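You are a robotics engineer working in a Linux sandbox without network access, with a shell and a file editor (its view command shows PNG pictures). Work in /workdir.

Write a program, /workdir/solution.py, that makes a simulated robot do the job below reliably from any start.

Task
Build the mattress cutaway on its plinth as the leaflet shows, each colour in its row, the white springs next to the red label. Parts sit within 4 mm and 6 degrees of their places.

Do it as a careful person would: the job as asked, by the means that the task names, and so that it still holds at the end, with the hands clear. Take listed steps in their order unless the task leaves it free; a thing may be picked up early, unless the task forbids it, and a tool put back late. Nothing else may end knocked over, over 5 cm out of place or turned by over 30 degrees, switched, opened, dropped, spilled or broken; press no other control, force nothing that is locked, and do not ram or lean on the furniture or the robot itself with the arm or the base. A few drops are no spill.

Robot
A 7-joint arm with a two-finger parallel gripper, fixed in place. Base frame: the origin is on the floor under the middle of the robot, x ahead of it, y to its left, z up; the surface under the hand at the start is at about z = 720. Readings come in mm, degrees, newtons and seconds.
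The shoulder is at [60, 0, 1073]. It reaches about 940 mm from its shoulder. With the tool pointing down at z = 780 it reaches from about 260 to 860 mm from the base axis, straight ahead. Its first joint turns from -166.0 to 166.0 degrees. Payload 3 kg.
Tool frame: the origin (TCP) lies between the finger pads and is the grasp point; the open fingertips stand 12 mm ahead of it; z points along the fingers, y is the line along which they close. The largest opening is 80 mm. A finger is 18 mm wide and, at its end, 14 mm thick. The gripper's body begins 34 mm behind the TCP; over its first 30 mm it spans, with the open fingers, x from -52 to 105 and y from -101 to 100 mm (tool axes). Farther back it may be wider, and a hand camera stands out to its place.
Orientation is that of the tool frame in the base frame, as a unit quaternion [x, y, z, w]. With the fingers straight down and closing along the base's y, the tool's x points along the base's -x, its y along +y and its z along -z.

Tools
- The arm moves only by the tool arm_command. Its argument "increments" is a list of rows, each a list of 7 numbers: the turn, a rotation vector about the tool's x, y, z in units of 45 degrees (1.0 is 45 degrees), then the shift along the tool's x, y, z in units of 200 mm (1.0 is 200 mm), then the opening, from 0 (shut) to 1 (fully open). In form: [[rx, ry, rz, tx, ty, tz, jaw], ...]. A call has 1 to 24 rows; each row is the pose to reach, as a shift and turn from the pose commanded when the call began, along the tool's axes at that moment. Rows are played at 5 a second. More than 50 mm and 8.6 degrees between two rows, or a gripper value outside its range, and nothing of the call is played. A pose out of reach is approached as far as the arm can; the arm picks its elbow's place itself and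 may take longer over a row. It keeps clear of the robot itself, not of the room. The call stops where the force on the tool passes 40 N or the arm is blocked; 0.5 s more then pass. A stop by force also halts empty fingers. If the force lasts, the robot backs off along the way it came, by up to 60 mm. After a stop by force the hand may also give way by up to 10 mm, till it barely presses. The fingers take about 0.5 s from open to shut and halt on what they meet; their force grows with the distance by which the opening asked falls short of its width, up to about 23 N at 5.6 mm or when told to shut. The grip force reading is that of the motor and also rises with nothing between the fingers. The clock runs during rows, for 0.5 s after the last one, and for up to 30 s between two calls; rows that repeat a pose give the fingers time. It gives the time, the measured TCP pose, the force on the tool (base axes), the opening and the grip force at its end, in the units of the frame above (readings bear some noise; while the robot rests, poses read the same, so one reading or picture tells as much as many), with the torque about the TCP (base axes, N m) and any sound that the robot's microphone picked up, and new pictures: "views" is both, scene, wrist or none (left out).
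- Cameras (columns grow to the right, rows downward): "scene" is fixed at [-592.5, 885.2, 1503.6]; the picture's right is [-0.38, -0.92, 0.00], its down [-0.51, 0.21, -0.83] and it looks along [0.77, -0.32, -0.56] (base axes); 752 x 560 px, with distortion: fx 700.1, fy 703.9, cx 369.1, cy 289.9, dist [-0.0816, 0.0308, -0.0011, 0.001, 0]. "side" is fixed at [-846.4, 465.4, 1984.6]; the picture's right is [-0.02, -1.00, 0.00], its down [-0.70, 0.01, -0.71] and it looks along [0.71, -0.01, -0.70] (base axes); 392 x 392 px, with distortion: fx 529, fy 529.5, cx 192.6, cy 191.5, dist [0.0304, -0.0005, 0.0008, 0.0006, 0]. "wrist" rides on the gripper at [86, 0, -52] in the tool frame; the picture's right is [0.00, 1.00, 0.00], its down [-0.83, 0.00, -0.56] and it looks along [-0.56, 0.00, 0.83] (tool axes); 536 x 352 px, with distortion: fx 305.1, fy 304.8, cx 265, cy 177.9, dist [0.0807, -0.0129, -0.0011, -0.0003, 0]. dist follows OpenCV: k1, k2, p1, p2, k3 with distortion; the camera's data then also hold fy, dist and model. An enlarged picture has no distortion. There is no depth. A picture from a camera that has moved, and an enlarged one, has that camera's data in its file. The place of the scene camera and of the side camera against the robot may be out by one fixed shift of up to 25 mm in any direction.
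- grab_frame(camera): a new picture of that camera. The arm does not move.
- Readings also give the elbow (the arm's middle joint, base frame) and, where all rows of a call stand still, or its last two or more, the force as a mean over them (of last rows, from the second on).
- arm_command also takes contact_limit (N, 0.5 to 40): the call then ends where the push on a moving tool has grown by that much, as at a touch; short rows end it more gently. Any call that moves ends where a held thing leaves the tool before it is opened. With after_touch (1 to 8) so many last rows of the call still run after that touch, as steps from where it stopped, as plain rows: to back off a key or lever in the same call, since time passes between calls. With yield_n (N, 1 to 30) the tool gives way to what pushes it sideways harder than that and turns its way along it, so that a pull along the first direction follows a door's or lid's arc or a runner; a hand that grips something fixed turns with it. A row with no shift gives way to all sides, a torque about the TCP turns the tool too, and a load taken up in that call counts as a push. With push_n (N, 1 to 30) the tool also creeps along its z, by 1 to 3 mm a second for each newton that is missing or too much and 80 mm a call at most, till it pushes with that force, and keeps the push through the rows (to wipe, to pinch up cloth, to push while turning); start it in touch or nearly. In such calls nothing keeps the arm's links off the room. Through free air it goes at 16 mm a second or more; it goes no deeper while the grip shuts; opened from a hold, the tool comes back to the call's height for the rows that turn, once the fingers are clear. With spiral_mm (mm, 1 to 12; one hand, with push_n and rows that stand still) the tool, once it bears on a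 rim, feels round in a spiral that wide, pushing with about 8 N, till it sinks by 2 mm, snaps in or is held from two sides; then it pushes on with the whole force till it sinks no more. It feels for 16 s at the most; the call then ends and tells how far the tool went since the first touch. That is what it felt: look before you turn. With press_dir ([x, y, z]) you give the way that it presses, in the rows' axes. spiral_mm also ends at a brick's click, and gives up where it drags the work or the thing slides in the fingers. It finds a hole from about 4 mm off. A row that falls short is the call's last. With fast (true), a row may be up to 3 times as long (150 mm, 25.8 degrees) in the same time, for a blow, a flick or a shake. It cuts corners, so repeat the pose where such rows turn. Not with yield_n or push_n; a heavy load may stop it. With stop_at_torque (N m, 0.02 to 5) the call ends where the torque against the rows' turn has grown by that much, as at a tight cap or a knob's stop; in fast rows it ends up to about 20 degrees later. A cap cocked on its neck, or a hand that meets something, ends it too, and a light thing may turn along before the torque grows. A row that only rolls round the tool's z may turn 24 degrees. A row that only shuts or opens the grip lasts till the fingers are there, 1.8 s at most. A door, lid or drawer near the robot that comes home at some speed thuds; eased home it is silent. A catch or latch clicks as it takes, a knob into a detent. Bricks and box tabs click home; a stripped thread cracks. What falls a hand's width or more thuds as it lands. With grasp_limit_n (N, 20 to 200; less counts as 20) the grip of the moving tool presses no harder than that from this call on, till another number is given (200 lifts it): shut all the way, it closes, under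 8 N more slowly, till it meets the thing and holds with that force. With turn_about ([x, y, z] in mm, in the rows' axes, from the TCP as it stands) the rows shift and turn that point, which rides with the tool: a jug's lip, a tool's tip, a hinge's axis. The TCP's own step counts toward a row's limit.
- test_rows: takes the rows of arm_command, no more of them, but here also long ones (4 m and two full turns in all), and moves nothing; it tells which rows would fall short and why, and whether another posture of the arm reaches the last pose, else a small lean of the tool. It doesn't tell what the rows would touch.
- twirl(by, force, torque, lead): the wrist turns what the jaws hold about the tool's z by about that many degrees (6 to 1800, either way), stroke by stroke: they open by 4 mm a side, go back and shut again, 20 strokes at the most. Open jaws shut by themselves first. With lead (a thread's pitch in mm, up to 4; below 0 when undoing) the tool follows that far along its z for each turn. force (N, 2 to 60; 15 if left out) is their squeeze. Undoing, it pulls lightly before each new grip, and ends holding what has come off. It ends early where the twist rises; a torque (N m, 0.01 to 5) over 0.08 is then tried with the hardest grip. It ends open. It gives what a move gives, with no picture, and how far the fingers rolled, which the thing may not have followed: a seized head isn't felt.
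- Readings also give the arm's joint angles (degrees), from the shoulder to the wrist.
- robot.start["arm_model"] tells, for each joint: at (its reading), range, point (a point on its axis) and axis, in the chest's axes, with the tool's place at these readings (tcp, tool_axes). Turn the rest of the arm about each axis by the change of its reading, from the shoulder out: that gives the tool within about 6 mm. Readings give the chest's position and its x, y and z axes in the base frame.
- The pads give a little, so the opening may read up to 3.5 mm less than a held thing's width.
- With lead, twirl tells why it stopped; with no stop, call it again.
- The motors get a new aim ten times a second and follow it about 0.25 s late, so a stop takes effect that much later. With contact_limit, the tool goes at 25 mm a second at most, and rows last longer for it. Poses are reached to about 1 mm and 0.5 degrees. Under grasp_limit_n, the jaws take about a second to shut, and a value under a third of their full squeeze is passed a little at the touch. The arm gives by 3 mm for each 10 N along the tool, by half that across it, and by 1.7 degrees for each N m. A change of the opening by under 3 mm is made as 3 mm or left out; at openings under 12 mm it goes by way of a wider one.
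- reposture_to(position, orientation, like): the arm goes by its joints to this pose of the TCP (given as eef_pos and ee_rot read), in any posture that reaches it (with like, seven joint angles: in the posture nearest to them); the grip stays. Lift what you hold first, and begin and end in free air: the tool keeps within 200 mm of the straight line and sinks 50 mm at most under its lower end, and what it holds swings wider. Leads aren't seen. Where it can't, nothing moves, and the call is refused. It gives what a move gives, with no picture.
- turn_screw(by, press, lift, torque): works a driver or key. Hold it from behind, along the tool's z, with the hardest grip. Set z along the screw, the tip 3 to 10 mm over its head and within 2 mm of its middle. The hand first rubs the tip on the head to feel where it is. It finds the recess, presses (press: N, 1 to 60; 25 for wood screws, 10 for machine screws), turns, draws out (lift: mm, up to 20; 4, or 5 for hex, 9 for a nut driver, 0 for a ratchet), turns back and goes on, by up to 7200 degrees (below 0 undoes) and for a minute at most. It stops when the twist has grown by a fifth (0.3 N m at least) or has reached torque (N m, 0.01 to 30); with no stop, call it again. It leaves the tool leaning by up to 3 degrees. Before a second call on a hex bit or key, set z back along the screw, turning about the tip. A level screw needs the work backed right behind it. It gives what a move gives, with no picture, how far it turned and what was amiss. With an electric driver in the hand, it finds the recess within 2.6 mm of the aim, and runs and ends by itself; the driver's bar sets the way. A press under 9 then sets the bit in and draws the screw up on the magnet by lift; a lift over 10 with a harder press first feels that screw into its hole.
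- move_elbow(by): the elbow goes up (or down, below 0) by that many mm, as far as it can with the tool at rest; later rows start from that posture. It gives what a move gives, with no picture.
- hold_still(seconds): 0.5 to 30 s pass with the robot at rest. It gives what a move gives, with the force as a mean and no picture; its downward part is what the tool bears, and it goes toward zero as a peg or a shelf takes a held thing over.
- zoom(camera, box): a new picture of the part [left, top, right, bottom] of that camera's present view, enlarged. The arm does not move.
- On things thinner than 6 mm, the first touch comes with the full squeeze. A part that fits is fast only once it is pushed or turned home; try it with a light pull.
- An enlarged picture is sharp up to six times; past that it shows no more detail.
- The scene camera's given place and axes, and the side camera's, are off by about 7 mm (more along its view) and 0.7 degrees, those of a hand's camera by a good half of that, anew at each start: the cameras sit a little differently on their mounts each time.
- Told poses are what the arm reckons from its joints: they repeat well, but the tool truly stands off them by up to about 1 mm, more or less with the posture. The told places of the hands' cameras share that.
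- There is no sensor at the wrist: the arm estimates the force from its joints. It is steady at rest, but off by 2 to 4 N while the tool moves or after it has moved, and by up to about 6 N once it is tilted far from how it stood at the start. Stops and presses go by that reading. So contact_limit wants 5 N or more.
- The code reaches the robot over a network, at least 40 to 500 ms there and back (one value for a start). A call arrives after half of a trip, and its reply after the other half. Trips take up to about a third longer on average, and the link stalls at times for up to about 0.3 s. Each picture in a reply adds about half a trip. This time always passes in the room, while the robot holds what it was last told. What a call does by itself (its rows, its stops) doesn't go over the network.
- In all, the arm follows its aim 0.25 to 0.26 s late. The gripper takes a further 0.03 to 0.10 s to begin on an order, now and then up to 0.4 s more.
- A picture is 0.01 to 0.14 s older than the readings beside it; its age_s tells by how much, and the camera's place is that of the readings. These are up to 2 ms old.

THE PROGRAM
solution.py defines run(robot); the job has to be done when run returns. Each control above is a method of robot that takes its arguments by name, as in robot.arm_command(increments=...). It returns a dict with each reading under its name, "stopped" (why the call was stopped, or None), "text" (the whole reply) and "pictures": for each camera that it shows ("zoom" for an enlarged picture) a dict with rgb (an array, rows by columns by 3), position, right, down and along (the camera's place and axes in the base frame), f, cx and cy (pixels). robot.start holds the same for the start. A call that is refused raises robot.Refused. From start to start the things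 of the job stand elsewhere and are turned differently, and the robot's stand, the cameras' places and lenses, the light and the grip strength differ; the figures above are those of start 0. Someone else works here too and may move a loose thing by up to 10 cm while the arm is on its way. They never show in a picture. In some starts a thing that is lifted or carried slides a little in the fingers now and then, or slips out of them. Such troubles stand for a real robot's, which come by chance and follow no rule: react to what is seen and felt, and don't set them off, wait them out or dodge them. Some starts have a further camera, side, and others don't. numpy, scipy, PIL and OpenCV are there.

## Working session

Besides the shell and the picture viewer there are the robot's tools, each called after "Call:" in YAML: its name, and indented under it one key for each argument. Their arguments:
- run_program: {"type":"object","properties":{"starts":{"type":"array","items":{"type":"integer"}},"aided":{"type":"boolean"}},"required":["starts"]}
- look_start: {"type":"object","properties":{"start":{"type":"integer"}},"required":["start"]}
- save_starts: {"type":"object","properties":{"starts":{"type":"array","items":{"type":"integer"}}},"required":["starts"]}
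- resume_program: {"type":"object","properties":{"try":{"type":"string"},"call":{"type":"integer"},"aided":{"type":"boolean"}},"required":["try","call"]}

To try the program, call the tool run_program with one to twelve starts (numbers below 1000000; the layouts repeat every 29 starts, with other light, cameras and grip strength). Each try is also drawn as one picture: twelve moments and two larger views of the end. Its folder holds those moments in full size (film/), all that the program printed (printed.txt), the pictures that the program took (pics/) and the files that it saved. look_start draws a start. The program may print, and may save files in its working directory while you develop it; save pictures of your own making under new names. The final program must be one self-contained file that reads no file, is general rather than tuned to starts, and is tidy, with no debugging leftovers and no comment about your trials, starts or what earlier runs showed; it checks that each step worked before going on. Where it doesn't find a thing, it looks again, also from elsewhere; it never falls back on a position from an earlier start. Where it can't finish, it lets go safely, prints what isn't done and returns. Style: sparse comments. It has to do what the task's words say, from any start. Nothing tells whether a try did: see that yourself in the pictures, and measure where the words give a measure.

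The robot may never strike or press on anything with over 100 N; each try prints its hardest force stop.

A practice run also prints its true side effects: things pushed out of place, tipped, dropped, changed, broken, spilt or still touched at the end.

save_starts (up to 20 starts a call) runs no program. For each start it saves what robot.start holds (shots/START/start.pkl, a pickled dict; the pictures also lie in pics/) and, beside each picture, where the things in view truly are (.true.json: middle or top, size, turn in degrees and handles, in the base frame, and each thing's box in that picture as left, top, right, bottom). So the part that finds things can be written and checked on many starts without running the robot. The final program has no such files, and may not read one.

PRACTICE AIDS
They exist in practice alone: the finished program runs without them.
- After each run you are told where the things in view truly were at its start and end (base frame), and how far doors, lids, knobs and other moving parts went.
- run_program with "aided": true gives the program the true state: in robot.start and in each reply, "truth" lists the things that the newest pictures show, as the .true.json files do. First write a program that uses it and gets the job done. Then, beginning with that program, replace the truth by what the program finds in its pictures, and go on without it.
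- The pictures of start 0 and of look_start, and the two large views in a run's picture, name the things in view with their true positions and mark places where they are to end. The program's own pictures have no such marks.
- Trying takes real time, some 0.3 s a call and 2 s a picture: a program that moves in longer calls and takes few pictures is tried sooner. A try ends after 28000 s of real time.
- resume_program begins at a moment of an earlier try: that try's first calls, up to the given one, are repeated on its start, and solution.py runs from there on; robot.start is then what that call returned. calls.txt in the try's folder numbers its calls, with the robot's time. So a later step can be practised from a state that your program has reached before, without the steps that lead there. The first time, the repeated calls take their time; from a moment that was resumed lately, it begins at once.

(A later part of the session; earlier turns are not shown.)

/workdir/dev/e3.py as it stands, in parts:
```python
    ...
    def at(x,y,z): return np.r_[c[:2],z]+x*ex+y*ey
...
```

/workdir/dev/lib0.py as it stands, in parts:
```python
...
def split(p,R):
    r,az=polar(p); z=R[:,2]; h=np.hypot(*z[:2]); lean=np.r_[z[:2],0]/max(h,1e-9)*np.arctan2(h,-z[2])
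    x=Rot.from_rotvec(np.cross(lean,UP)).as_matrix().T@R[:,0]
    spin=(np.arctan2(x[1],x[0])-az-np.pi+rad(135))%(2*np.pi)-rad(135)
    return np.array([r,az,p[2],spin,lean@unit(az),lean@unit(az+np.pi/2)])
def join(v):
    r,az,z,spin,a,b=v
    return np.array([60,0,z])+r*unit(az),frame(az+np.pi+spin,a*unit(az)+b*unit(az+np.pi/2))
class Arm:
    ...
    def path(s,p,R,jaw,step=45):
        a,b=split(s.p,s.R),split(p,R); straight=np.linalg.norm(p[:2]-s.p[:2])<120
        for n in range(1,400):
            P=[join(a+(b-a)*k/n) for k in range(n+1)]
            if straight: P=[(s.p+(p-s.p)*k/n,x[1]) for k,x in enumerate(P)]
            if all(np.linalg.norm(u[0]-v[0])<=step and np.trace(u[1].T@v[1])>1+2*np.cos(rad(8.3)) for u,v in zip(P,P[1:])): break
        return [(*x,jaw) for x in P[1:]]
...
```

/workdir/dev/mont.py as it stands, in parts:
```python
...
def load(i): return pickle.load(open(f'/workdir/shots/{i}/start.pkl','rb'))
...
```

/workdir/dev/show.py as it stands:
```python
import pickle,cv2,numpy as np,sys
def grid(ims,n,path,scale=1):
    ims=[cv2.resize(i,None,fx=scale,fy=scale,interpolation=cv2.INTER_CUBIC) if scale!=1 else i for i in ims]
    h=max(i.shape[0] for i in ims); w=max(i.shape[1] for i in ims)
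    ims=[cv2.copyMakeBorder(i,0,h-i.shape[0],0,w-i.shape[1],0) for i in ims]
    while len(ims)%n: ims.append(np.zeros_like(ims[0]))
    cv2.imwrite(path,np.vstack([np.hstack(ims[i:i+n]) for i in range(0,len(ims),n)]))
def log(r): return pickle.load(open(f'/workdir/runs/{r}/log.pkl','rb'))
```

View /workdir/dev/a.png

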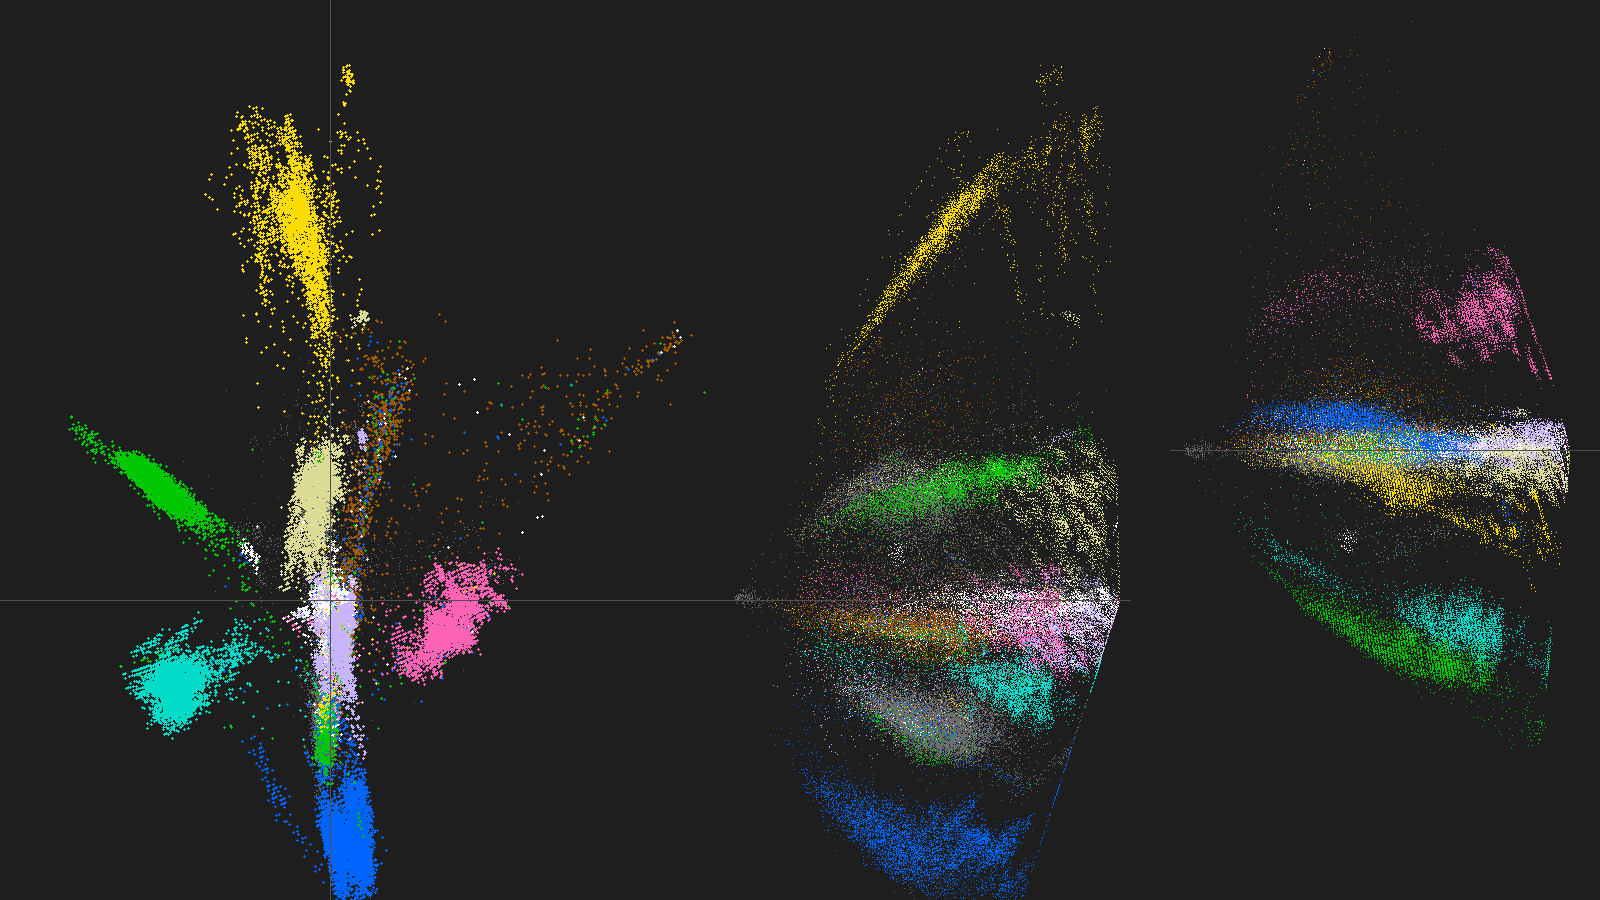

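```bash
cd /workdir; mkdir -p src; cat > src/a_geom.py <<'E'
"""Builds the mattress cutaway: rails, spring rows, foam strips, quilted panel. Units: mm, radians."""
import cv2
import numpy as np
from scipy.optimize import least_squares
from scipy.spatial.transform import Rotation

rad, deg, norm = np.radians, np.degrees, np.linalg.norm
UP = np.array([0.0, 0.0, 1.0])
TABLE = 720.0
FLOOR = TABLE + 22.0
DECK = FLOOR + 85.0
PITCH = 54.0
SHOULDER = np.array([60.0, 0.0, 1073.0])
CAMERA = np.array([86.0, 0.0, -52.0])
SPRINGS = ("green", "blue", "white")
STRIPS = ("teal", "cream", "pink")


# ---------------------------------------------------------------- geometry

def unit(angle):
    return np.array([np.cos(angle), np.sin(angle), 0.0])


def turn(rotvec):
    return Rotation.from_rotvec(rotvec).as_matrix()


def wrap(angle, period=2 * np.pi):
    return (angle + period / 2) % period - period / 2


def heading(v):
    return np.arctan2(v[1], v[0])


def angle_between(A, B):
    return np.arccos(np.clip((np.trace(A.T @ B) - 1) / 2, -1, 1))


class Pose:
    def __init__(self, p=(0, 0, 0), R=np.eye(3)):
        self.p, self.R = np.array(p, float), np.array(R, float)

    def __call__(self, points):
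        return np.asarray(points) @ self.R.T + self.p

    def __mul__(self, other):
        return Pose(self(other.p), self.R @ other.R)

    def __add__(self, shift):
        return Pose(self.p + shift, self.R)

    def local(self, points):
        return (np.asarray(points) - self.p) @ self.R

    def inverse(self):
        return Pose(-self.p @ self.R, self.R.T)

    def nudged(self, step):
        return Pose(self.p + step[:3], turn(step[3:]) @ self.R)

    def at_height(self, z):
        return Pose([*self.p[:2], z], self.R)

    @property
    def yaw(self):
        return heading(self.R[:, 0])


def level(x, y, z, yaw=0.0):
    return Pose((x, y, z), turn(UP * yaw))


class Solid:
    """A box or an upright cylinder, with points along its edges and the normals of the faces that meet there."""

    def __init__(self, half, colour=None, at=Pose(), round_=False, rim=1.0):
        self.half, self.colour, self.at, self.round = np.array(half, float), colour, at, round_
        x, y, z = self.half
        if round_:
            ring = np.array([unit(a) * x for a in np.arange(36) * np.pi / 18])
        else:
            ring = np.array([[x, y, 0], [-x, y, 0], [-x, -y, 0], [x, -y, 0]])
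        sides = np.roll(ring, -1, 0) - ring
        out = np.cross(sides, UP) / norm(sides, axis=1)[:, None]
        rows = []
        for i, corner in enumerate(ring):
            n = int(np.ceil(norm(sides[i]) / 5))
            for k in (np.arange(n) + 0.5) / n:
                for s in (1, -1):
                    rows.append([(corner + sides[i] * k) * rim + UP * s * z, sides[i] / norm(sides[i]), out[i], UP * s])
            n = int(2 * z / 5)
            for k in (np.arange(n) + 0.5) / max(n, 1):
                rows.append([corner + UP * z * (2 * k - 1), UP, out[i], out[i - 1]])
        self.points, self.along, self.face_a, self.face_b = np.array(rows).transpose(1, 0, 2)

    def outline(self, eye):
        """Points, directions and outward normals of the silhouette seen from eye, in the owner's frame."""
        ray = self.at.local(eye) - self.points
        keep = ((ray * self.face_a).sum(1) > 0) != ((ray * self.face_b).sum(1) > 0)
        out = np.cross(ray[keep], self.along[keep])
        out *= np.sign((out * self.points[keep]).sum(1))[:, None] / norm(out, axis=1)[:, None]
        return self.at(self.points[keep]), self.along[keep] @ self.at.R.T, out @ self.at.R.T

    def distance(self, points):
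        q = self.at.local(points)
        if self.round:
            d = np.stack([np.hypot(q[..., 0], q[..., 1]), np.abs(q[..., 2])], -1) - self.half[1:]
        else:
            d = np.abs(q) - self.half
        return norm(np.maximum(d, 0), axis=-1) + np.minimum(d.max(-1), 0)

    def hides(self, points, eye, pad):
        start = self.at.local(points)
        ray = self.at.local(eye) - start + 1e-9
        half = self.half + pad
        a, b = (-half - start) / ray, (half - start) / ray
        enter, leave = np.maximum(np.minimum(a, b).max(1), 0), np.maximum(a, b).min(1)
        hit = leave > enter
        if self.round:
            t = -(start[:, :2] * ray[:, :2]).sum(1) / (ray[:, :2] ** 2).sum(1)
            t = np.minimum(np.maximum(t, enter), leave)
            hit &= norm(start[:, :2] + t[:, None] * ray[:, :2], axis=1) < half[0]
        return hit


LEAFLET_SLOPE = turn([rad(58.0), 0, 0])
SHAPES = {
    "rail": [Solid((78, 12, 42.5), "yellow")],
    "panel": [Solid((107, 53, 6), "white"), Solid((18, 4, 12.5), "dark", Pose((0, 0, 18.5)))],
    "plinth": [Solid((125, 96, 9), "wood"), Solid((115, 86, 7), "grey", Pose((0, 0, 16)))],
    "leaflet": [Solid((210, 190, 1), "white", Pose(LEAFLET_SLOPE @ [0, 190, 1], LEAFLET_SLOPE)),
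                Solid((210, 90, 1), None, Pose((0, 90, 1)))],
    **{c: [Solid((23.5, 23.5, 42.5), c, round_=True, rim=0.95)] for c in SPRINGS},
    **{c: [Solid((107, 26, 11), c)] for c in STRIPS},
}


class Thing:
    def __init__(self, kind, pose):
        self.kind, self.pose, self.solids = kind, pose, SHAPES[kind]
        self.half = self.solids[0].half
        self.placed = False

    def moved(self, pose):
        return Thing(self.kind, pose)

    def distance(self, points):
        q = self.pose.local(points)
        return np.min([s.distance(q) for s in self.solids], 0)
E
cat > src/b_vision.py <<'E'


# ---------------------------------------------------------------- vision

def step(x):
    return np.clip(0.5 + x / 2, 0, 1)


def sample(image, uv):
    flat = np.ascontiguousarray(uv, np.float32).reshape(-1, 1, 2)
    parts = [cv2.remap(image, flat[i:i + 30000], None, cv2.INTER_LINEAR, borderMode=cv2.BORDER_REPLICATE)
             for i in range(0, len(flat), 30000)]
    return np.concatenate(parts).reshape(uv.shape[:-1] + image.shape[2:])


class Optics:
    """What is learned about the wrist camera: how it sits on its mount, and its colour balance."""

    def __init__(self):
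        self.mount = np.zeros(6)
        self.gain = np.ones(3)
        self.table_lightness = 50.0

    def balance(self, pictures):
        """Takes the blue bench top as the reference colour."""
        rgb = np.vstack([cv2.blur(p["rgb"], (5, 5))[:260:3, ::3].reshape(-1, 3) for p in pictures]) + 1.0
        blueness = np.log(rgb[:, 2] / rgb[:, 0])
        top = np.percentile(blueness, 88)
        table = np.median(rgb[np.abs(blueness - top + 0.04) < 0.08], 0)
        self.gain = np.array([100, 118, 142]) / table * table[1] / 118
        self.table_lightness = table[1] / 118 * 49


class View:
    def __init__(self, picture, tool, opening, optics):
        self.picture, self.tool, self.opening, self.optics = picture, tool, opening, optics
        axes = np.array([picture["right"], picture["down"], picture["along"]]).T
        self.told = Pose(picture["position"], Rotation.from_matrix(axes).as_matrix())
        rgb = np.minimum(picture["rgb"] * optics.gain / 255, min(optics.gain.min(), 1.0)).astype(np.float32)
        self.lab = cv2.GaussianBlur(cv2.cvtColor(rgb, cv2.COLOR_RGB2Lab), (0, 0), 0.8)
        self.size = np.array(rgb.shape[1::-1])
        self.fingers = [Solid((11, 20, 30), at=Pose((0, s * (opening / 2 + 18.5), -17))) for s in (1, -1)]
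        self.masks = {}

    def camera(self, mount=None):
        mount = self.optics.mount if mount is None else mount
        return self.told * Pose(mount[:3], turn(mount[3:]))

    def project(self, points, mount=None):
        q, c = self.camera(mount).local(points), self.picture
        depth = np.maximum(q[..., 2], 1e-3)
        x, y = np.clip(q[..., 0] / depth, -1.5, 1.5), np.clip(q[..., 1] / depth, -1.5, 1.5)
        k1, k2, p1, p2, k3 = c.get("dist", np.zeros(5))
        r = x * x + y * y
        g = 1 + r * (k1 + r * (k2 + r * k3))
        x, y = x * g + 2 * p1 * x * y + p2 * (r + 2 * x * x), y * g + 2 * p2 * x * y + p1 * (r + 2 * y * y)
        return np.stack([c["f"] * x + c["cx"], c.get("fy", c["f"]) * y + c["cy"]], -1)

    def shows(self, points, things=(), pad=1.5):
        uv, eye = self.project(points), self.camera().p
        seen = ((uv > 4) & (uv < self.size - 5)).all(1)
        for frame, solids in [(self.tool, self.fingers)] + [(t.pose, t.solids) for t in things]:
            for solid in solids:
                seen &= ~solid.hides(frame.local(points), frame.local(eye), pad)
        return seen

    def mask(self, colour):
        """How much each pixel looks like a colour, 0 to 1."""
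        if colour not in self.masks:
            L, a, b = cv2.split(self.lab)
            bright = L / self.optics.table_lightness
            neutral = lambda: step((7 - np.abs(a)) / 2) * step((8 - b) / 3) * step((b + 6 + 0.05 * L) / 2.5)
            rule = {
                "green": lambda: step((-a - 7 - 0.17 * L) / 3) * step((b - 2) / 3) * step((35 - b) / 4),
                "blue": lambda: step((-b - 14.5 - 0.14 * L) / 3) * step((a + 12) / 3),
                "white": lambda: neutral() * step((bright - 1.0) / 0.35),
                "grey": lambda: neutral() * step((1.65 - bright) / 0.2),
                "yellow": lambda: step((b - 2 * np.maximum(a, 0) - 13 - 0.2 * L) / 4),
                "teal": lambda: step((-a - 5 - 0.1 * L) / 3) * step((-b - 0.5) / 3),
                "pink": lambda: step((a - 7) / 2.5) * step((11 - b) / 4),
                "cream": lambda: (step((b - 4) / 3) * step((30 - b) / 4) * step((5 - a) / 2) * step((a + 10) / 2)
                                  * step((bright - 0.85) / 0.4)),
                "wood": lambda: step((a - 1.5) / 2) * step((b - 6) / 4),
                "red": lambda: step((a - 19) / 5) * step((b - 5) / 4),
                "dark": lambda: step((1.1 - bright) / 0.3),
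            }[colour]
            self.masks[colour] = rule().astype(np.float32)
        return self.masks[colour]


class Edges:
    """Where a view shows the outline of a thing, searched within reach (mm) of where its pose puts it."""

    def __init__(self, view, thing, others, reach):
        self.view, self.expected = view, 0
        eye, found = view.camera().p, []
        for solid in thing.solids:
            if solid.colour is None:
                continue
            points, along, out = solid.outline(thing.pose.local(eye))
            seen = view.shows(thing.pose(points), others)
            for other in thing.solids:
                if other is not solid and other.colour:
                    seen &= ~other.hides(points + out, thing.pose.local(eye), -0.5)
            if seen.any():
                self.expected += seen.sum()
                found.append(self.search(thing.pose, points[seen], along[seen], out[seen], solid.colour, reach))
        empty = [np.zeros((0, 3)), np.zeros((0, 2)), np.zeros((0, 2)), np.zeros(0)]
        self.points, self.normals, self.pixels, self.scale = [np.concatenate(x) for x in zip(empty, *found)]

    def search(self, pose, points, along, out, colour, reach):
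        view = self.view
        uv = view.project(pose(points))
        tangent = view.project(pose(points + along)) - uv
        tangent /= norm(tangent, axis=1)[:, None] + 1e-9
        normal = tangent[:, ::-1] * [1, -1]
        scale = ((view.project(pose(points + out)) - uv) * normal).sum(1)
        normal, scale = normal * np.sign(scale)[:, None], np.abs(scale) + 1e-6
        span = np.maximum(reach * scale, 2.0)
        t = np.arange(-np.ceil(span.max()) - 4, np.ceil(span.max()) + 4.1, 0.5)
        line = uv[:, None] + t[:, None] * normal[:, None]
        lab = sum(sample(view.lab, line + k * tangent[:, None]) for k in (-1.5, 0, 1.5)) / 3 * [0.7, 1, 1]
        mask = sample(view.mask(colour), line)
        slope = norm(lab[:, 8:-4] - lab[:, 4:-8], axis=2)
        inside, outside = np.maximum(mask[:, :-12], mask[:, 2:-10]), mask[:, 12:]
        t = t[6:-6]
        merit = np.sqrt(slope) * inside * (1 - 0.7 * outside) * (1 - 0.4 * (t / span[:, None]) ** 2)
        merit[np.abs(t) > span[:, None]] = 0
        rows, best = np.arange(len(uv)), merit.argmax(1)
        good = merit[rows, best] > 0.5
        for _ in range(3):
            best = np.clip(best, 1, len(t) - 2)
            best += np.argmax([slope[rows, best + k] for k in (-1, 0, 1)], 0) - 1
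        best = np.clip(best, 1, len(t) - 2)
        left, mid, right = (slope[rows, best + k] for k in (-1, 0, 1))
        good &= (mid >= left) & (mid >= right) & (mid > 2.5)
        offset = t[best] + 0.25 * (right - left) / np.maximum(2 * mid - left - right, 1e-6)
        return points[good], normal[good], (uv + offset[:, None] * normal)[good], scale[good]

    def errors(self, pose, mount=None):
        """Distances (mm) from the outline at this pose out to the edges that were found."""
        return ((self.pixels - self.view.project(pose(self.points), mount)) * self.normals).sum(1) / self.scale


FLAT = np.eye(6)[[0, 1, 5]] * [1, 1, 1, 0.01, 0.01, 0.01]
FREE = np.eye(6) * [1, 1, 1, 0.01, 0.01, 0.01]


def fit(thing, views, others, reaches=(8, 4, 2), freedom=FLAT):
    """Fits a thing's outline. Gives its pose, the share of the outline that agrees, and how many points do."""
    pose = thing.pose
    for reach in reaches:
        edges = [Edges(v, thing.moved(pose), others, reach) for v in views]
        if sum(len(e.points) for e in edges) < 8:
            return pose, 0.0, 0

        def errors(x):
            return np.concatenate([e.errors(pose.nudged(x @ freedom)) for e in edges] + [x * 0.1])

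        x = least_squares(errors, np.zeros(len(freedom)), loss="cauchy", f_scale=0.2 + reach / 5, max_nfev=15).x
        pose = pose.nudged(x @ freedom)
    agree = sum((np.abs(e.errors(pose)) < 1.2 + 0.7 / e.scale).sum() for e in edges)
    return pose, agree / sum(e.expected for e in edges), agree
E
cat > dev/core.py <<'E'
import sys,glob,json; sys.path.insert(0,'/workdir/dev')
from show import *
for f in sorted(glob.glob('/workdir/src/[a-y]_*.py')): exec(compile(open(f).read(),f,'exec'))
np.set_printoptions(precision=2,suppress=True,linewidth=200)
KINDS=['plinth']+['white']*3+['blue']*3+['green']*3+['rail']*2+['pink','cream','teal','panel']
def true_things(T):
    out=[]
    for k,t in zip(KINDS,T):
        out.append(Thing(k,level(*t['centre'][:2],t['foot_top_z'][0]+SHAPES[k][0].half[2],rad(t['yaw']+(90 if k=='rail' else 0)))))
    return out
def full(s):
    for c in('side','scene'):
        T=json.load(open(f'/workdir/shots/{s}/pics/000_{c}.true.json'))['things']
        if len(T)==16: return true_things(T)
def mkview(d,o): return View(d,Pose(*d['tool']),d['width'],o)
def draw(v,things,k=2,edges=True):
    im=cv2.resize(v.picture['rgb'][...,::-1],None,fx=k,fy=k,interpolation=cv2.INTER_CUBIC).copy()
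    for t in things:
        for s in t.solids:
            P=t.pose(s.outline(t.pose.local(v.camera().p))[0])
            if not len(P): continue
            ok=v.shows(P,[o for o in things if o is not t])
            for u in v.project(P[ok]): cv2.circle(im,tuple(np.round((u+.5)*k-.5).astype(int)),1,(0,0,255) if s.colour else (255,0,255),-1)
    return im
E
cat > dev/t1.py <<'E'
from core import *
# plinth dimensions by joint adjustment
for s in (0,1,3,9,10,16):
    L=log(f'005_start{s}'); o=Optics(); o.balance([d for d in L if d['name']=='s']); V=[mkview(d,o) for d in L]; T=full(s); pl=T[0]; p0=pl.pose
    dims=np.array([125,96,18,115,86,32.])
    for reach in(8,5,3,2,2):
        SHAPES['plinth']=[Solid((dims[0],dims[1],dims[2]/2),'wood',Pose((0,0,dims[2]/2-9))),Solid((dims[3],dims[4],(dims[5]-dims[2])/2),'grey',Pose((0,0,(dims[5]+dims[2])/2-9)))]
        pl=pl.moved(pl.pose); E=[Edges(v,pl,T[1:],reach) for v in V]; P0=[e.points.copy() for e in E]
        def err(x,full=False):
            out=[]
            for e,P in zip(E,P0):
                base=(np.abs(P[:,0])>dims[3]+2)|(np.abs(P[:,1])>dims[4]+2); Q=P.copy(); z=P[:,2]+9
                Q[:,0]*=np.where(base,x[9]/dims[0],x[12]/dims[3]); Q[:,1]*=np.where(base,x[10]/dims[1],x[13]/dims[4])
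                Q[:,2]=np.interp(z,[0,dims[2],dims[5]],[0,x[11],x[14]])-9; e.points=Q
                out.append(e.errors(pl.pose.nudged(x[:3]@FLAT),x[3:9]*[1,1,1,.01,.01,.01])*np.minimum(e.scale,1))
            return out if full else np.concatenate(out+[x[3:6]/4,x[6:9]/.7,[(x[14]-32)*20],(x[9:14]-[125,96,18,115,86])*(1 if reach<4 else 20)*.3])
        x=least_squares(err,np.r_[0,0,0,o.mount/[1,1,1,.01,.01,.01],dims],loss='cauchy',f_scale=.2+reach/6).x
        R=err(x,True); pl.pose=pl.pose.nudged(x[:3]@FLAT); o.mount=x[3:9]*[1,1,1,.01,.01,.01]; dims=x[9:]
    print(s,'d',pl.pose.p-p0.p,'%.2f'%deg(wrap(pl.pose.yaw-p0.yaw)),'mount',o.mount[:3],deg(o.mount[3:]),'dims',dims,'res',np.array([np.median(np.abs(r)) for r in R[1:]]),[f'{len(e.points)}/{e.expected}' for e in E[3:5]])
    if s==1: grid([draw(V[i],[pl]+T[1:]) for i in(1,2,3,4)],2,'/workdir/dev/a.jpg',.8)
E
cd dev; time python3 t1.py
```

```text
0 d [-1.23  0.8   0.  ] 0.07 mount [-0.31  1.6   6.41] [ 0.04 -0.3  -0.2 ] dims [124.6   95.88  16.67 114.4   85.05  32.  ] res [0.25 0.31 0.18 0.15 0.2  0.16] ['282/332', '258/258']
1 d [-0.09  1.46  0.  ] 0.48 mount [-1.29 -4.4   0.85] [-0.2   0.19 -0.24] dims [124.87  96.08  16.35 114.32  85.01  32.  ] res [0.17 0.22 0.25 0.18 0.17 0.11] ['298/346', '263/263']
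3 d [-0.25  0.09  0.  ] -0.38 mount [-0.13 -2.23  2.06] [-0.3  -0.03  0.06] dims [124.59  95.74  16.32 114.24  84.87  32.  ] res [0.51 0.39 0.2  0.24 0.14 0.12] ['257/258', '289/344']
9 d [-0.02  0.03  0.  ] -0.31 mount [ 5.17  6.67 -7.34] [ 0.37  0.07 -0.09] dims [124.43  95.66  17.18 114.25  84.82  32.  ] res [0.24 0.18 0.09 0.17 0.21 0.23] ['267/303', '267/323']
10 d [-0.21 -1.55  0.  ] 0.53 mount [ 2.65 -0.93 13.85] [ 0.12  0.37 -0.23] dims [124.54  95.54  16.56 113.96  84.7   32.  ] res [0.34 0.3  0.13 0.19 0.18 0.16] ['237/238', '290/338']
16 d [-1.45  0.88  0.  ] 0.29 mount [-0.02 -3.32  8.56] [-0.35 -0.55 -0.07] dims [124.22  95.63  17.12 113.98  84.86  32.01] res [0.27 0.27 0.21 0.19 0.18 0.21] ['294/342', '256/257']
real	0m4.622s
user	0m8.117s
sys	0m0.180s
```

View /workdir/dev/a.jpg

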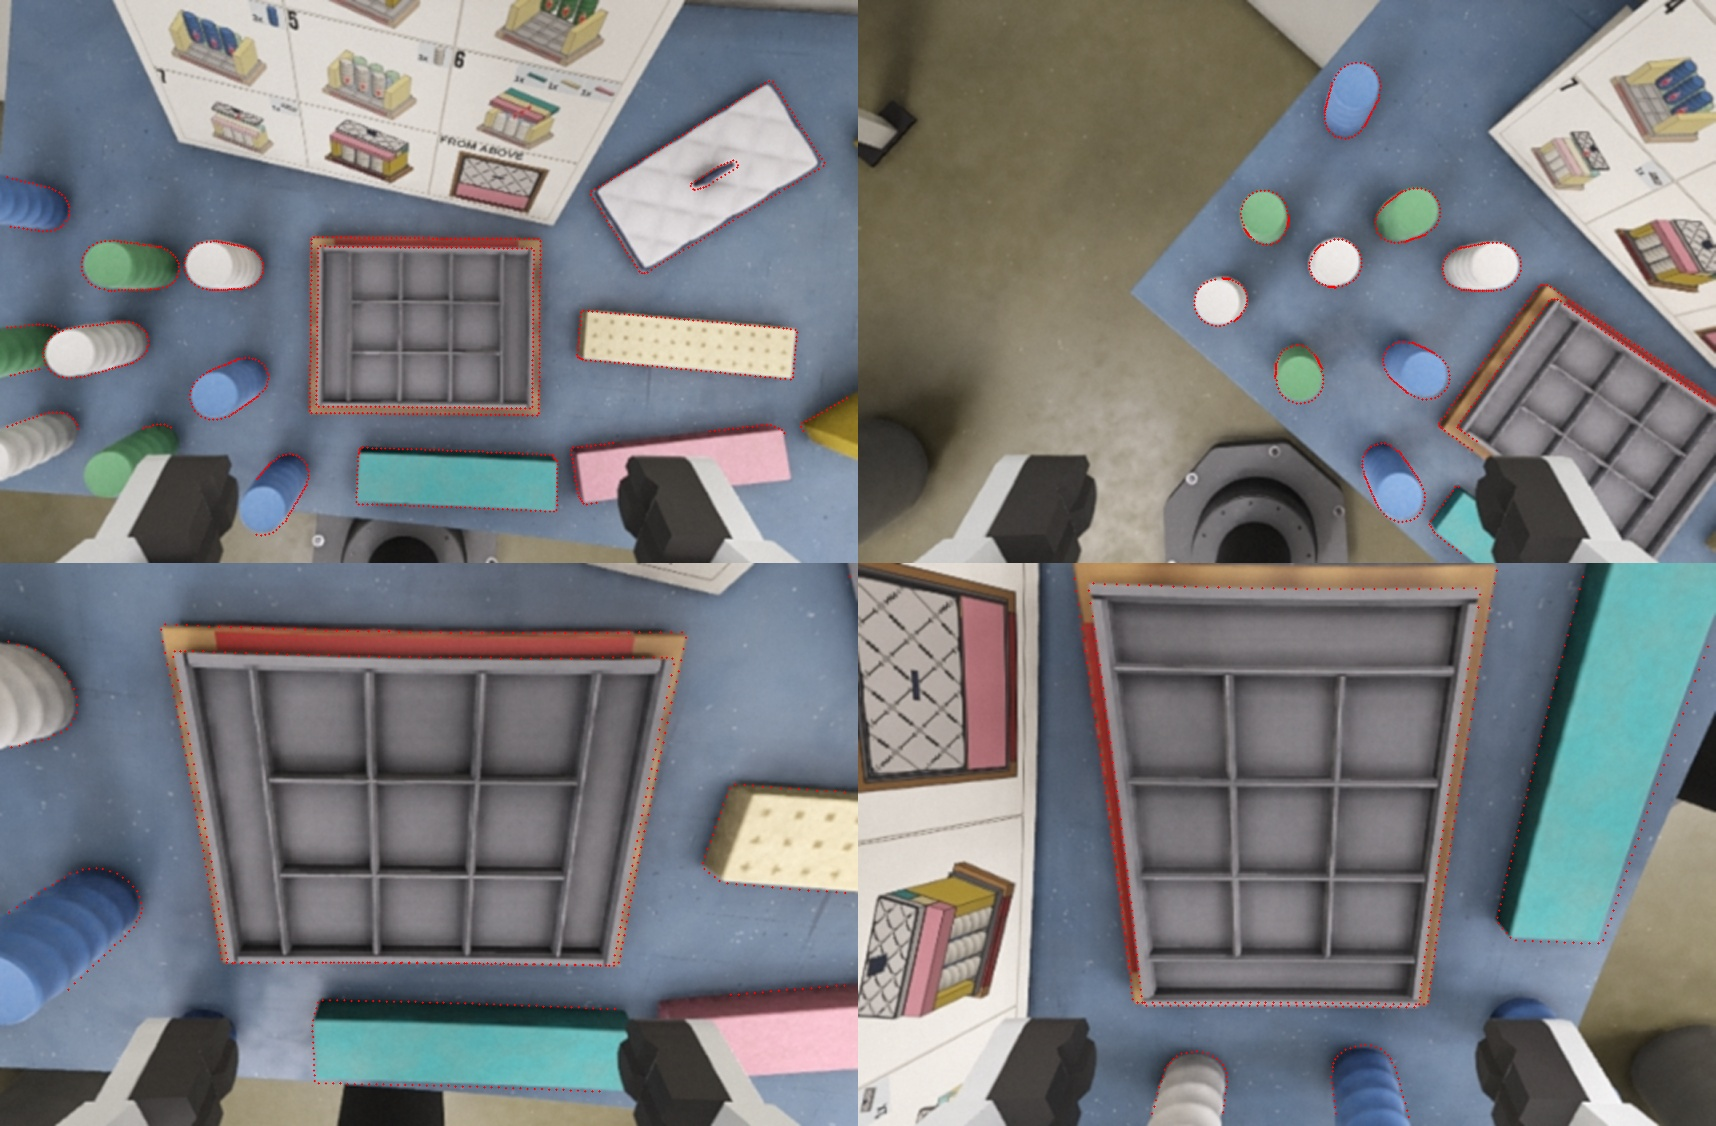

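```bash
cd /workdir/dev; cat > t2.py <<'E'
from core import *
SHAPES['plinth']=[Solid((124.6,95.7,8.25),'wood',Pose((0,0,-.75))),Solid((114.2,84.9,7.75),'grey',Pose((0,0,15.25)))]
for s in (0,1,3,9,10,16):
  for mode in ('','f','z','fzc'):
    L=log(f'005_start{s}'); o=Optics(); o.balance([d for d in L if d['name']=='s']); V=[mkview(d,o) for d in L]; T=full(s); pl=T[0]; p0=pl.pose
    x=np.zeros(13); f0=(L[0]['f'],L[0]['fy'],L[0]['cx'],L[0]['cy'])
    def setx(x):
        for v in V: v.picture.update(f=f0[0]*(1+x[9]/100),fy=f0[1]*(1+x[9]/100),cx=f0[2]+x[11],cy=f0[3]+x[12])
        return p0.nudged(x[:3]@FLAT)+UP*x[10],x[3:9]*[1,1,1,.01,.01,.01]
    for reach in(8,5,3,2,2):
        pl.pose,o.mount=setx(x); E=[Edges(v,pl,T[1:],reach) for v in V]
        def err(x,full=False):
            p,m=setx(x); out=[e.errors(p,m)*np.minimum(e.scale,1) for e in E]
            return out if full else np.concatenate(out+[x[3:6]/8,x[6:9]/.7,x[9:]*[.1 if 'f' in mode else 100,.1 if 'z' in mode else 100,.1 if 'c' in mode else 100,.1 if 'c' in mode else 100]])
        r=least_squares(err,x,loss=lambda z:np.array([z,z*0+1,z*0]) if 0 else np.where(np.arange(len(z))<len(z)-10,np.array([np.log1p(z),1/(1+z),-1/(1+z)**2]),np.array([z,z*0+1,z*0])),f_scale=.2+reach/6); x=r.x
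    R=err(x,True)
    print(s,mode.ljust(4),'d',x[:2],'%.2f'%deg(x[2]/100),'mount',x[3:6],deg(x[6:9]/100),'f,z,c',x[9:],'cost %.1f'%r.cost,np.array([np.median(np.abs(r)) for r in R[1:]]))
E
python3 t2.py
```

```text
0      d [-1.23  0.8 ] 0.07 mount [-0.36  0.88  7.53] [-0.05 -0.29 -0.21] f,z,c [ 0.  0. -0. -0.] cost 86.4 [0.28 0.36 0.17 0.15 0.22 0.16]
0 f    d [-1.23  0.78] 0.09 mount [-0.36  0.76  5.83] [-0.09 -0.29 -0.21] f,z,c [ 0.66  0.   -0.   -0.  ] cost 77.7 [0.16 0.37 0.18 0.16 0.24 0.15]
0 z    d [-1.24  0.76] 0.08 mount [-0.32  4.12  3.32] [ 0.27 -0.29 -0.21] f,z,c [ 0.    4.47 -0.    0.  ] cost 73.5 [0.19 0.32 0.13 0.15 0.15 0.15]
0 fzc  d [-1.24  0.76] 0.07 mount [-0.27  4.44  1.53] [ 0.08 -0.35 -0.21] f,z,c [ 0.42  5.09 -0.3   1.15] cost 72.2 [0.16 0.38 0.13 0.16 0.14 0.14]
1      d [-0.11  1.44] 0.48 mount [-1.24 -4.56  1.41] [-0.23  0.18 -0.25] f,z,c [ 0.  0. -0. -0.] cost 63.1 [0.26 0.33 0.28 0.14 0.17 0.09]
1 f    d [-0.14  1.41] 0.48 mount [-1.18 -4.57 -0.08] [-0.24  0.17 -0.26] f,z,c [ 0.54  0.   -0.   -0.  ] cost 54.3 [0.12 0.19 0.24 0.14 0.14 0.09]
1 z    d [-0.12  1.41] 0.48 mount [-1.19 -2.26 -1.5 ] [-0.    0.18 -0.26] f,z,c [ 0.    3.07 -0.   -0.  ] cost 56.4 [0.21 0.23 0.24 0.09 0.14 0.1 ]
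1 fzc  d [-0.13  1.4 ] 0.49 mount [-1.18 -2.88 -2.17] [-0.21  0.14 -0.26] f,z,c [ 0.47  2.34 -0.21  0.79] cost 52.6 [0.12 0.21 0.22 0.12 0.14 0.08]
3      d [-0.25  0.09] -0.38 mount [-0.13 -2.14  1.91] [-0.29 -0.03  0.07] f,z,c [ 0.  0. -0. -0.] cost 105.1 [0.5  0.4  0.2  0.24 0.12 0.11]
3 f    d [-0.34  0.06] -0.39 mount [-0.29 -2.63 -0.54] [-0.4  -0.    0.09] f,z,c [ 0.92  0.   -0.   -0.  ] cost 87.9 [0.29 0.2  0.15 0.21 0.12 0.09]
3 z    d [-0.34  0.06] -0.39 mount [-0.13  1.24 -2.94] [-0.01 -0.03  0.07] f,z,c [ 0.    5.15 -0.   -0.  ] cost 89.7 [0.33 0.17 0.17 0.2  0.18 0.1 ]
3 fzc  d [-0.34  0.05] -0.40 mount [-0.31 -2.05  0.16] [-0.11 -0.09  0.1 ] f,z,c [ 0.45  0.71 -0.59 -1.33] cost 85.4 [0.26 0.25 0.12 0.19 0.13 0.1 ]
9      d [-0.01  0.02] -0.31 mount [ 5.05  6.56 -7.24] [ 0.37  0.09 -0.09] f,z,c [ 0.  0.  0. -0.] cost 90.5 [0.28 0.19 0.17 0.21 0.18 0.27]
9 f    d [-0.06  0.01] -0.28 mount [  5.33   5.78 -10.16] [ 0.19  0.04 -0.13] f,z,c [ 1.08  0.   -0.   -0.  ] cost 77.2 [0.11 0.11 0.15 0.14 0.14 0.27]
9 z    d [-0.04 -0.01] -0.28 mount [  5.48   9.46 -11.44] [ 0.6   0.02 -0.14] f,z,c [ 0.    4.51  0.   -0.  ] cost 80.2 [0.13 0.09 0.16 0.17 0.19 0.25]
9 fzc  d [-0.07  0.02] -0.28 mount [ 5.32  5.71 -9.4 ] [ 0.3   0.03 -0.12] f,z,c [ 0.88 -0.14 -0.06 -0.62] cost 77.2 [0.11 0.12 0.15 0.15 0.14 0.27]
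10      d [-0.2  -1.54] 0.53 mount [ 2.67 -1.02 13.78] [ 0.13  0.36 -0.23] f,z,c [ 0.  0. -0. -0.] cost 84.9 [0.32 0.39 0.12 0.15 0.2  0.17]
10 f    d [-0.28 -1.61] 0.52 mount [ 2.62 -1.36 11.63] [ 0.05  0.37 -0.23] f,z,c [ 0.81  0.   -0.    0.  ] cost 66.1 [0.19 0.13 0.09 0.14 0.18 0.13]
10 z    d [-0.26 -1.59] 0.52 mount [ 2.63  1.38 10.44] [ 0.35  0.37 -0.23] f,z,c [ 0.    3.53 -0.   -0.  ] cost 75.3 [0.24 0.25 0.17 0.14 0.22 0.18]
10 fzc  d [-0.26 -1.62] 0.52 mount [ 2.53 -0.35 10.06] [-0.03  0.23 -0.22] f,z,c [ 0.88  1.41 -0.97  1.04] cost 60.7 [0.15 0.16 0.11 0.12 0.17 0.12]
16      d [-1.47  0.9 ] 0.29 mount [ 0.11 -3.3   8.49] [-0.34 -0.58 -0.08] f,z,c [ 0.01  0.    0.   -0.  ] cost 99.0 [0.23 0.31 0.23 0.19 0.21 0.24]
16 f    d [-1.45  0.83] 0.31 mount [-0.04 -3.39  5.84] [-0.37 -0.55 -0.09] f,z,c [ 0.98  0.    0.   -0.  ] cost 71.5 [0.19 0.21 0.17 0.16 0.2  0.21]
16 z    d [-1.46  0.8 ] 0.29 mount [0.02 1.18 2.8 ] [ 0.11 -0.56 -0.09] f,z,c [ 0.    6.03  0.   -0.  ] cost 76.5 [0.13 0.13 0.19 0.2  0.22 0.2 ]
16 fzc  d [-1.48  0.83] 0.31 mount [ 0.02 -0.92  2.95] [-0.27 -0.43 -0.08] f,z,c [0.84 3.39 0.82 0.87] cost 64.6 [0.15 0.2  0.18 0.17 0.19 0.19]
```

```bash
cd /workdir; python3 - <<'E'
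import re
p='src/a_geom.py'; s=open(p).read()
s=s.replace('''[Solid((125, 96, 9), "wood"), Solid((115, 86, 7), "grey", Pose((0, 0, 16)))]''','''[Solid((124.7, 95.8, 8), "wood"), Solid((114.2, 84.9, 8), "grey", Pose((0, 0, 16)))]''')
open(p,'w').write(s)
p='src/b_vision.py'; s=open(p).read()
s=s.replace("self.mount = np.zeros(6)","self.mount = np.zeros(7)")
s=s.replace("return self.told * Pose(mount[:3], turn(mount[3:]))","return self.told * Pose(mount[:3], turn(mount[3:6]))")
s=s.replace('''        q, c = self.camera(mount).local(points), self.picture
''','''        mount = self.optics.mount if mount is None else mount
        q, c = self.camera(mount).local(points) * [1, 1, 1 - mount[6]], self.picture
''')
s=s.replace('"""What is learned about the wrist camera: how it sits on its mount, and its colour balance."""','"""What is learned about the wrist camera: its shift, turn and scale on the mount, and its colour balance."""')
s+='''

def calibrate(plinth, views, others):
    """Fits the camera's mount together with the plinth, seen from several sides."""
    optics, spread = views[0].optics, np.array([5, 5, 8, 0.01, 0.01, 0.01, 0.008])
    for reach in (14, 8, 5, 3, 2):
        edges = [Edges(v, plinth, others, reach) for v in views]
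        soft = 0.2 + reach / 6

        def errors(x):
            pose, mount = plinth.pose.nudged(x[:3] @ FLAT), x[3:] * spread
            e = np.concatenate([e.errors(pose, mount) * np.minimum(e.scale, 1) for e in edges])
            return np.r_[np.sign(e) * soft * np.sqrt(np.log1p((e / soft) ** 2)), x[3:]]

        x = least_squares(errors, np.r_[0, 0, 0, optics.mount / spread], max_nfev=20).x
        plinth.pose, optics.mount = plinth.pose.nudged(x[:3] @ FLAT), x[3:] * spread
    return min((np.abs(e.errors(plinth.pose) * e.scale) < 1.5).sum() / max(e.expected, 1) for e in edges)
'''
open(p,'w').write(s)
E
cd dev; cat > t3.py <<'E'
from core import *
import collections
res=collections.defaultdict(list)
for s in (0,1,3,9,10,16):
    L=log(f'005_start{s}'); o=Optics(); o.balance([d for d in L if d['name']=='s']); V=[mkview(d,o) for d in L]; T=full(s); pl=T[0]
    q=calibrate(pl,V[1:2]+V[3:],T[1:]); print(s,'%.2f'%q,o.mount*[1,1,1,57,57,57,100])
    out=[]
    for t in T[1:]:
        oth=[x for x in T if x is not t]; p,sh,n=fit(t,V[:3],oth); out.append('%s(%.1f %.1f %.1f|%.2f)'%(t.kind[0],*(p.p-t.pose.p)[:2],0 if t.kind in SPRINGS else deg(wrap(p.yaw-t.pose.yaw)),sh)); t.pose=p
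        for v in V:
            e=Edges(v,t,oth,3); r=e.errors(p); z=e.points[:,2]; h=t.half[2]
            k='spring' if t.kind in SPRINGS else 'strip' if t.kind in STRIPS else t.kind
            for nm,m in(('top',np.abs(z-h)<.01),('bot',np.abs(z+h)<.01),('side',np.abs(z)<h-.01),('tab',z>h+.01)): res[k,nm,v in V[:3]]+=list(r[m])
    print(' '.join(out))
for k in sorted(res):
    if len(res[k])>20: print(k,len(res[k]),np.percentile(res[k],[25,50,75]))
# leaflet corners by hand, start 0
d=pickle.load(open('/workdir/shots/0/start.pkl','rb'))['pictures']
grid([cv2.resize(d['scene']['rgb'][120:400,100:380,::-1],None,fx=3,fy=3,interpolation=cv2.INTER_CUBIC),cv2.resize(d['side']['rgb'][70:238,20:188,::-1],None,fx=5,fy=5,interpolation=cv2.INTER_CUBIC)],2,'a.jpg')
E
python3 t3.py
```

```text
0 0.73 [-0.42  1.21  5.57 -0.04 -0.28 -0.24  0.5 ]
w(-1.9 -0.3 0.0|0.94) w(-1.1 -0.9 0.0|1.00) w(-2.4 0.6 0.0|1.00) b(-1.7 0.7 0.0|0.95) b(-3.0 -0.9 0.0|0.99) b(-2.6 -0.1 0.0|0.99) g(-2.4 0.4 0.0|1.00) g(-2.0 -0.2 0.0|1.00) g(-2.7 -0.6 0.0|1.00) r(-0.4 0.5 0.7|1.00) r(-0.4 2.1 -0.4|0.99) p(-1.0 0.4 0.3|0.77) c(-0.7 0.5 0.7|0.95) t(-0.1 0.5 0.0|0.68) p(0.1 -3.5 -0.2|0.53)
1 0.85 [-1.01 -4.27 -1.22 -0.23  0.14 -0.3   0.73]
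w(-1.5 0.8 0.0|0.92) w(0.2 0.8 0.0|0.98) w(-0.3 0.5 0.0|0.96) b(-0.9 0.9 0.0|0.90) b(-0.7 0.9 0.0|1.00) b(-0.8 0.8 0.0|0.95) g(-0.6 0.7 0.0|0.92) g(-0.7 1.7 0.0|1.00) g(-1.3 -0.3 0.0|1.00) r(0.8 1.0 -0.8|1.00) r(-1.3 0.3 -0.1|1.00) p(0.4 0.8 -0.0|0.92) c(0.0 0.3 0.1|0.94) t(0.3 1.2 -0.5|0.94) p(2.3 -1.3 0.0|0.48)
3 0.75 [-0.31 -2.67 -2.39 -0.46  0.    0.01  1.36]
w(-2.0 -0.9 0.0|0.90) w(-1.5 -1.5 0.0|0.97) w(-1.6 -0.2 0.0|0.91) b(-0.9 -0.8 0.0|0.88) b(-2.5 0.1 0.0|0.89) b(-2.3 -0.8 0.0|0.95) g(-1.8 -0.2 0.0|0.79) g(-2.2 -0.2 0.0|0.89) g(-2.1 -0.8 0.0|0.86) r(1.3 -0.2 1.4|1.00) r(-0.9 1.6 1.1|1.00) p(0.6 0.3 0.4|0.85) c(0.9 -0.1 0.0|0.62) t(0.0 0.0 0.0|0.00) p(-2.3 -3.7 1.9|0.51)
9 0.72 [  6.08   6.32 -10.36   0.26  -0.09  -0.29   0.9 ]
w(-2.7 0.1 0.0|0.91) w(-0.9 -0.5 0.0|0.96) w(-1.1 0.6 0.0|0.93) b(-0.5 0.6 0.0|0.95) b(-2.8 -0.0 0.0|0.95) b(-0.9 0.8 0.0|0.89) g(-1.8 1.1 0.0|0.90) g(-0.8 -0.0 0.0|1.00) g(-2.5 -1.3 0.0|1.00) r(-0.5 -0.7 0.2|1.00) r(-0.3 0.2 0.5|0.96) p(0.3 -0.4 -0.2|0.97) c(0.5 -0.2 0.3|0.82) t(-0.3 0.1 -0.2|1.00) p(2.4 2.2 2.8|0.40)
10 0.82 [ 2.19 -1.01 10.8   0.07  0.45 -0.21  0.88]
w(0.0 -2.4 0.0|1.00) w(1.9 -2.1 0.0|0.99) w(-0.2 -1.6 0.0|0.97) b(0.0 -0.6 0.0|0.99) b(-0.6 -3.6 0.0|1.00) b(-0.1 -2.6 0.0|0.94) g(-0.8 -2.5 0.0|0.93) g(1.0 0.0 0.0|0.99) g(-0.6 -2.3 0.0|0.92) r(0.1 -1.3 0.3|0.97) r(0.2 -0.4 -0.8|0.96) p(0.4 0.2 0.1|0.71) c(0.1 -1.2 -0.1|0.78) t(0.8 -0.3 0.1|0.97) p(1.4 4.9 0.3|0.44)
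16 0.77 [-0.12 -3.03  5.86 -0.34 -0.55  0.07  0.71]
w(-2.0 -0.0 0.0|0.96) w(-1.1 -1.1 0.0|0.91) w(-1.5 -0.1 0.0|0.94) b(-1.4 0.7 0.0|0.99) b(-1.3 0.2 0.0|0.99) b(-1.7 -0.1 0.0|0.97) g(-1.7 -0.1 0.0|1.00) g(-0.9 1.0 0.0|1.00) g(-1.2 0.0 0.0|1.00) r(-2.6 1.0 0.1|0.99) r(-1.2 2.4 0.3|0.92) p(-1.0 1.6 -0.3|0.95) c(-1.6 0.7 0.3|0.87) t(-0.8 1.2 0.5|0.84) p(-3.1 -4.6 -0.3|0.47)
('panel', 'bot', False) 77 [0.24 1.23 1.54]
('panel', 'bot', True) 362 [-1.54 -0.71 -0.02]
('panel', 'tab', True) 160 [-3.15 -0.8   0.53]
('panel', 'top', True) 629 [-2.29 -1.2   0.04]
('rail', 'bot', True) 483 [-0.28 -0.01  0.23]
('rail', 'side', True) 352 [-0.82 -0.33 -0.13]
('rail', 'top', True) 348 [-0.67 -0.31  0.01]
('spring', 'bot', False) 586 [-1.54 -1.09 -0.54]
('spring', 'bot', True) 1547 [-1.15 -0.68 -0.22]
('spring', 'side', False) 422 [-1.34 -0.72 -0.13]
('spring', 'side', True) 3012 [-0.92 -0.44 -0.03]
('spring', 'top', True) 1639 [-2.17 -1.34 -0.75]
('strip', 'bot', False) 1081 [-0.75 -0.41 -0.05]
('strip', 'bot', True) 1028 [-1.78 -0.19  0.1 ]
('strip', 'side', False) 201 [-0.99 -0.52 -0.3 ]
('strip', 'side', True) 191 [-2.12 -1.26 -0.61]
('strip', 'top', False) 633 [-0.99 -0.64 -0.3 ]
('strip', 'top', True) 1510 [-0.77 -0.29 -0.06]
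```

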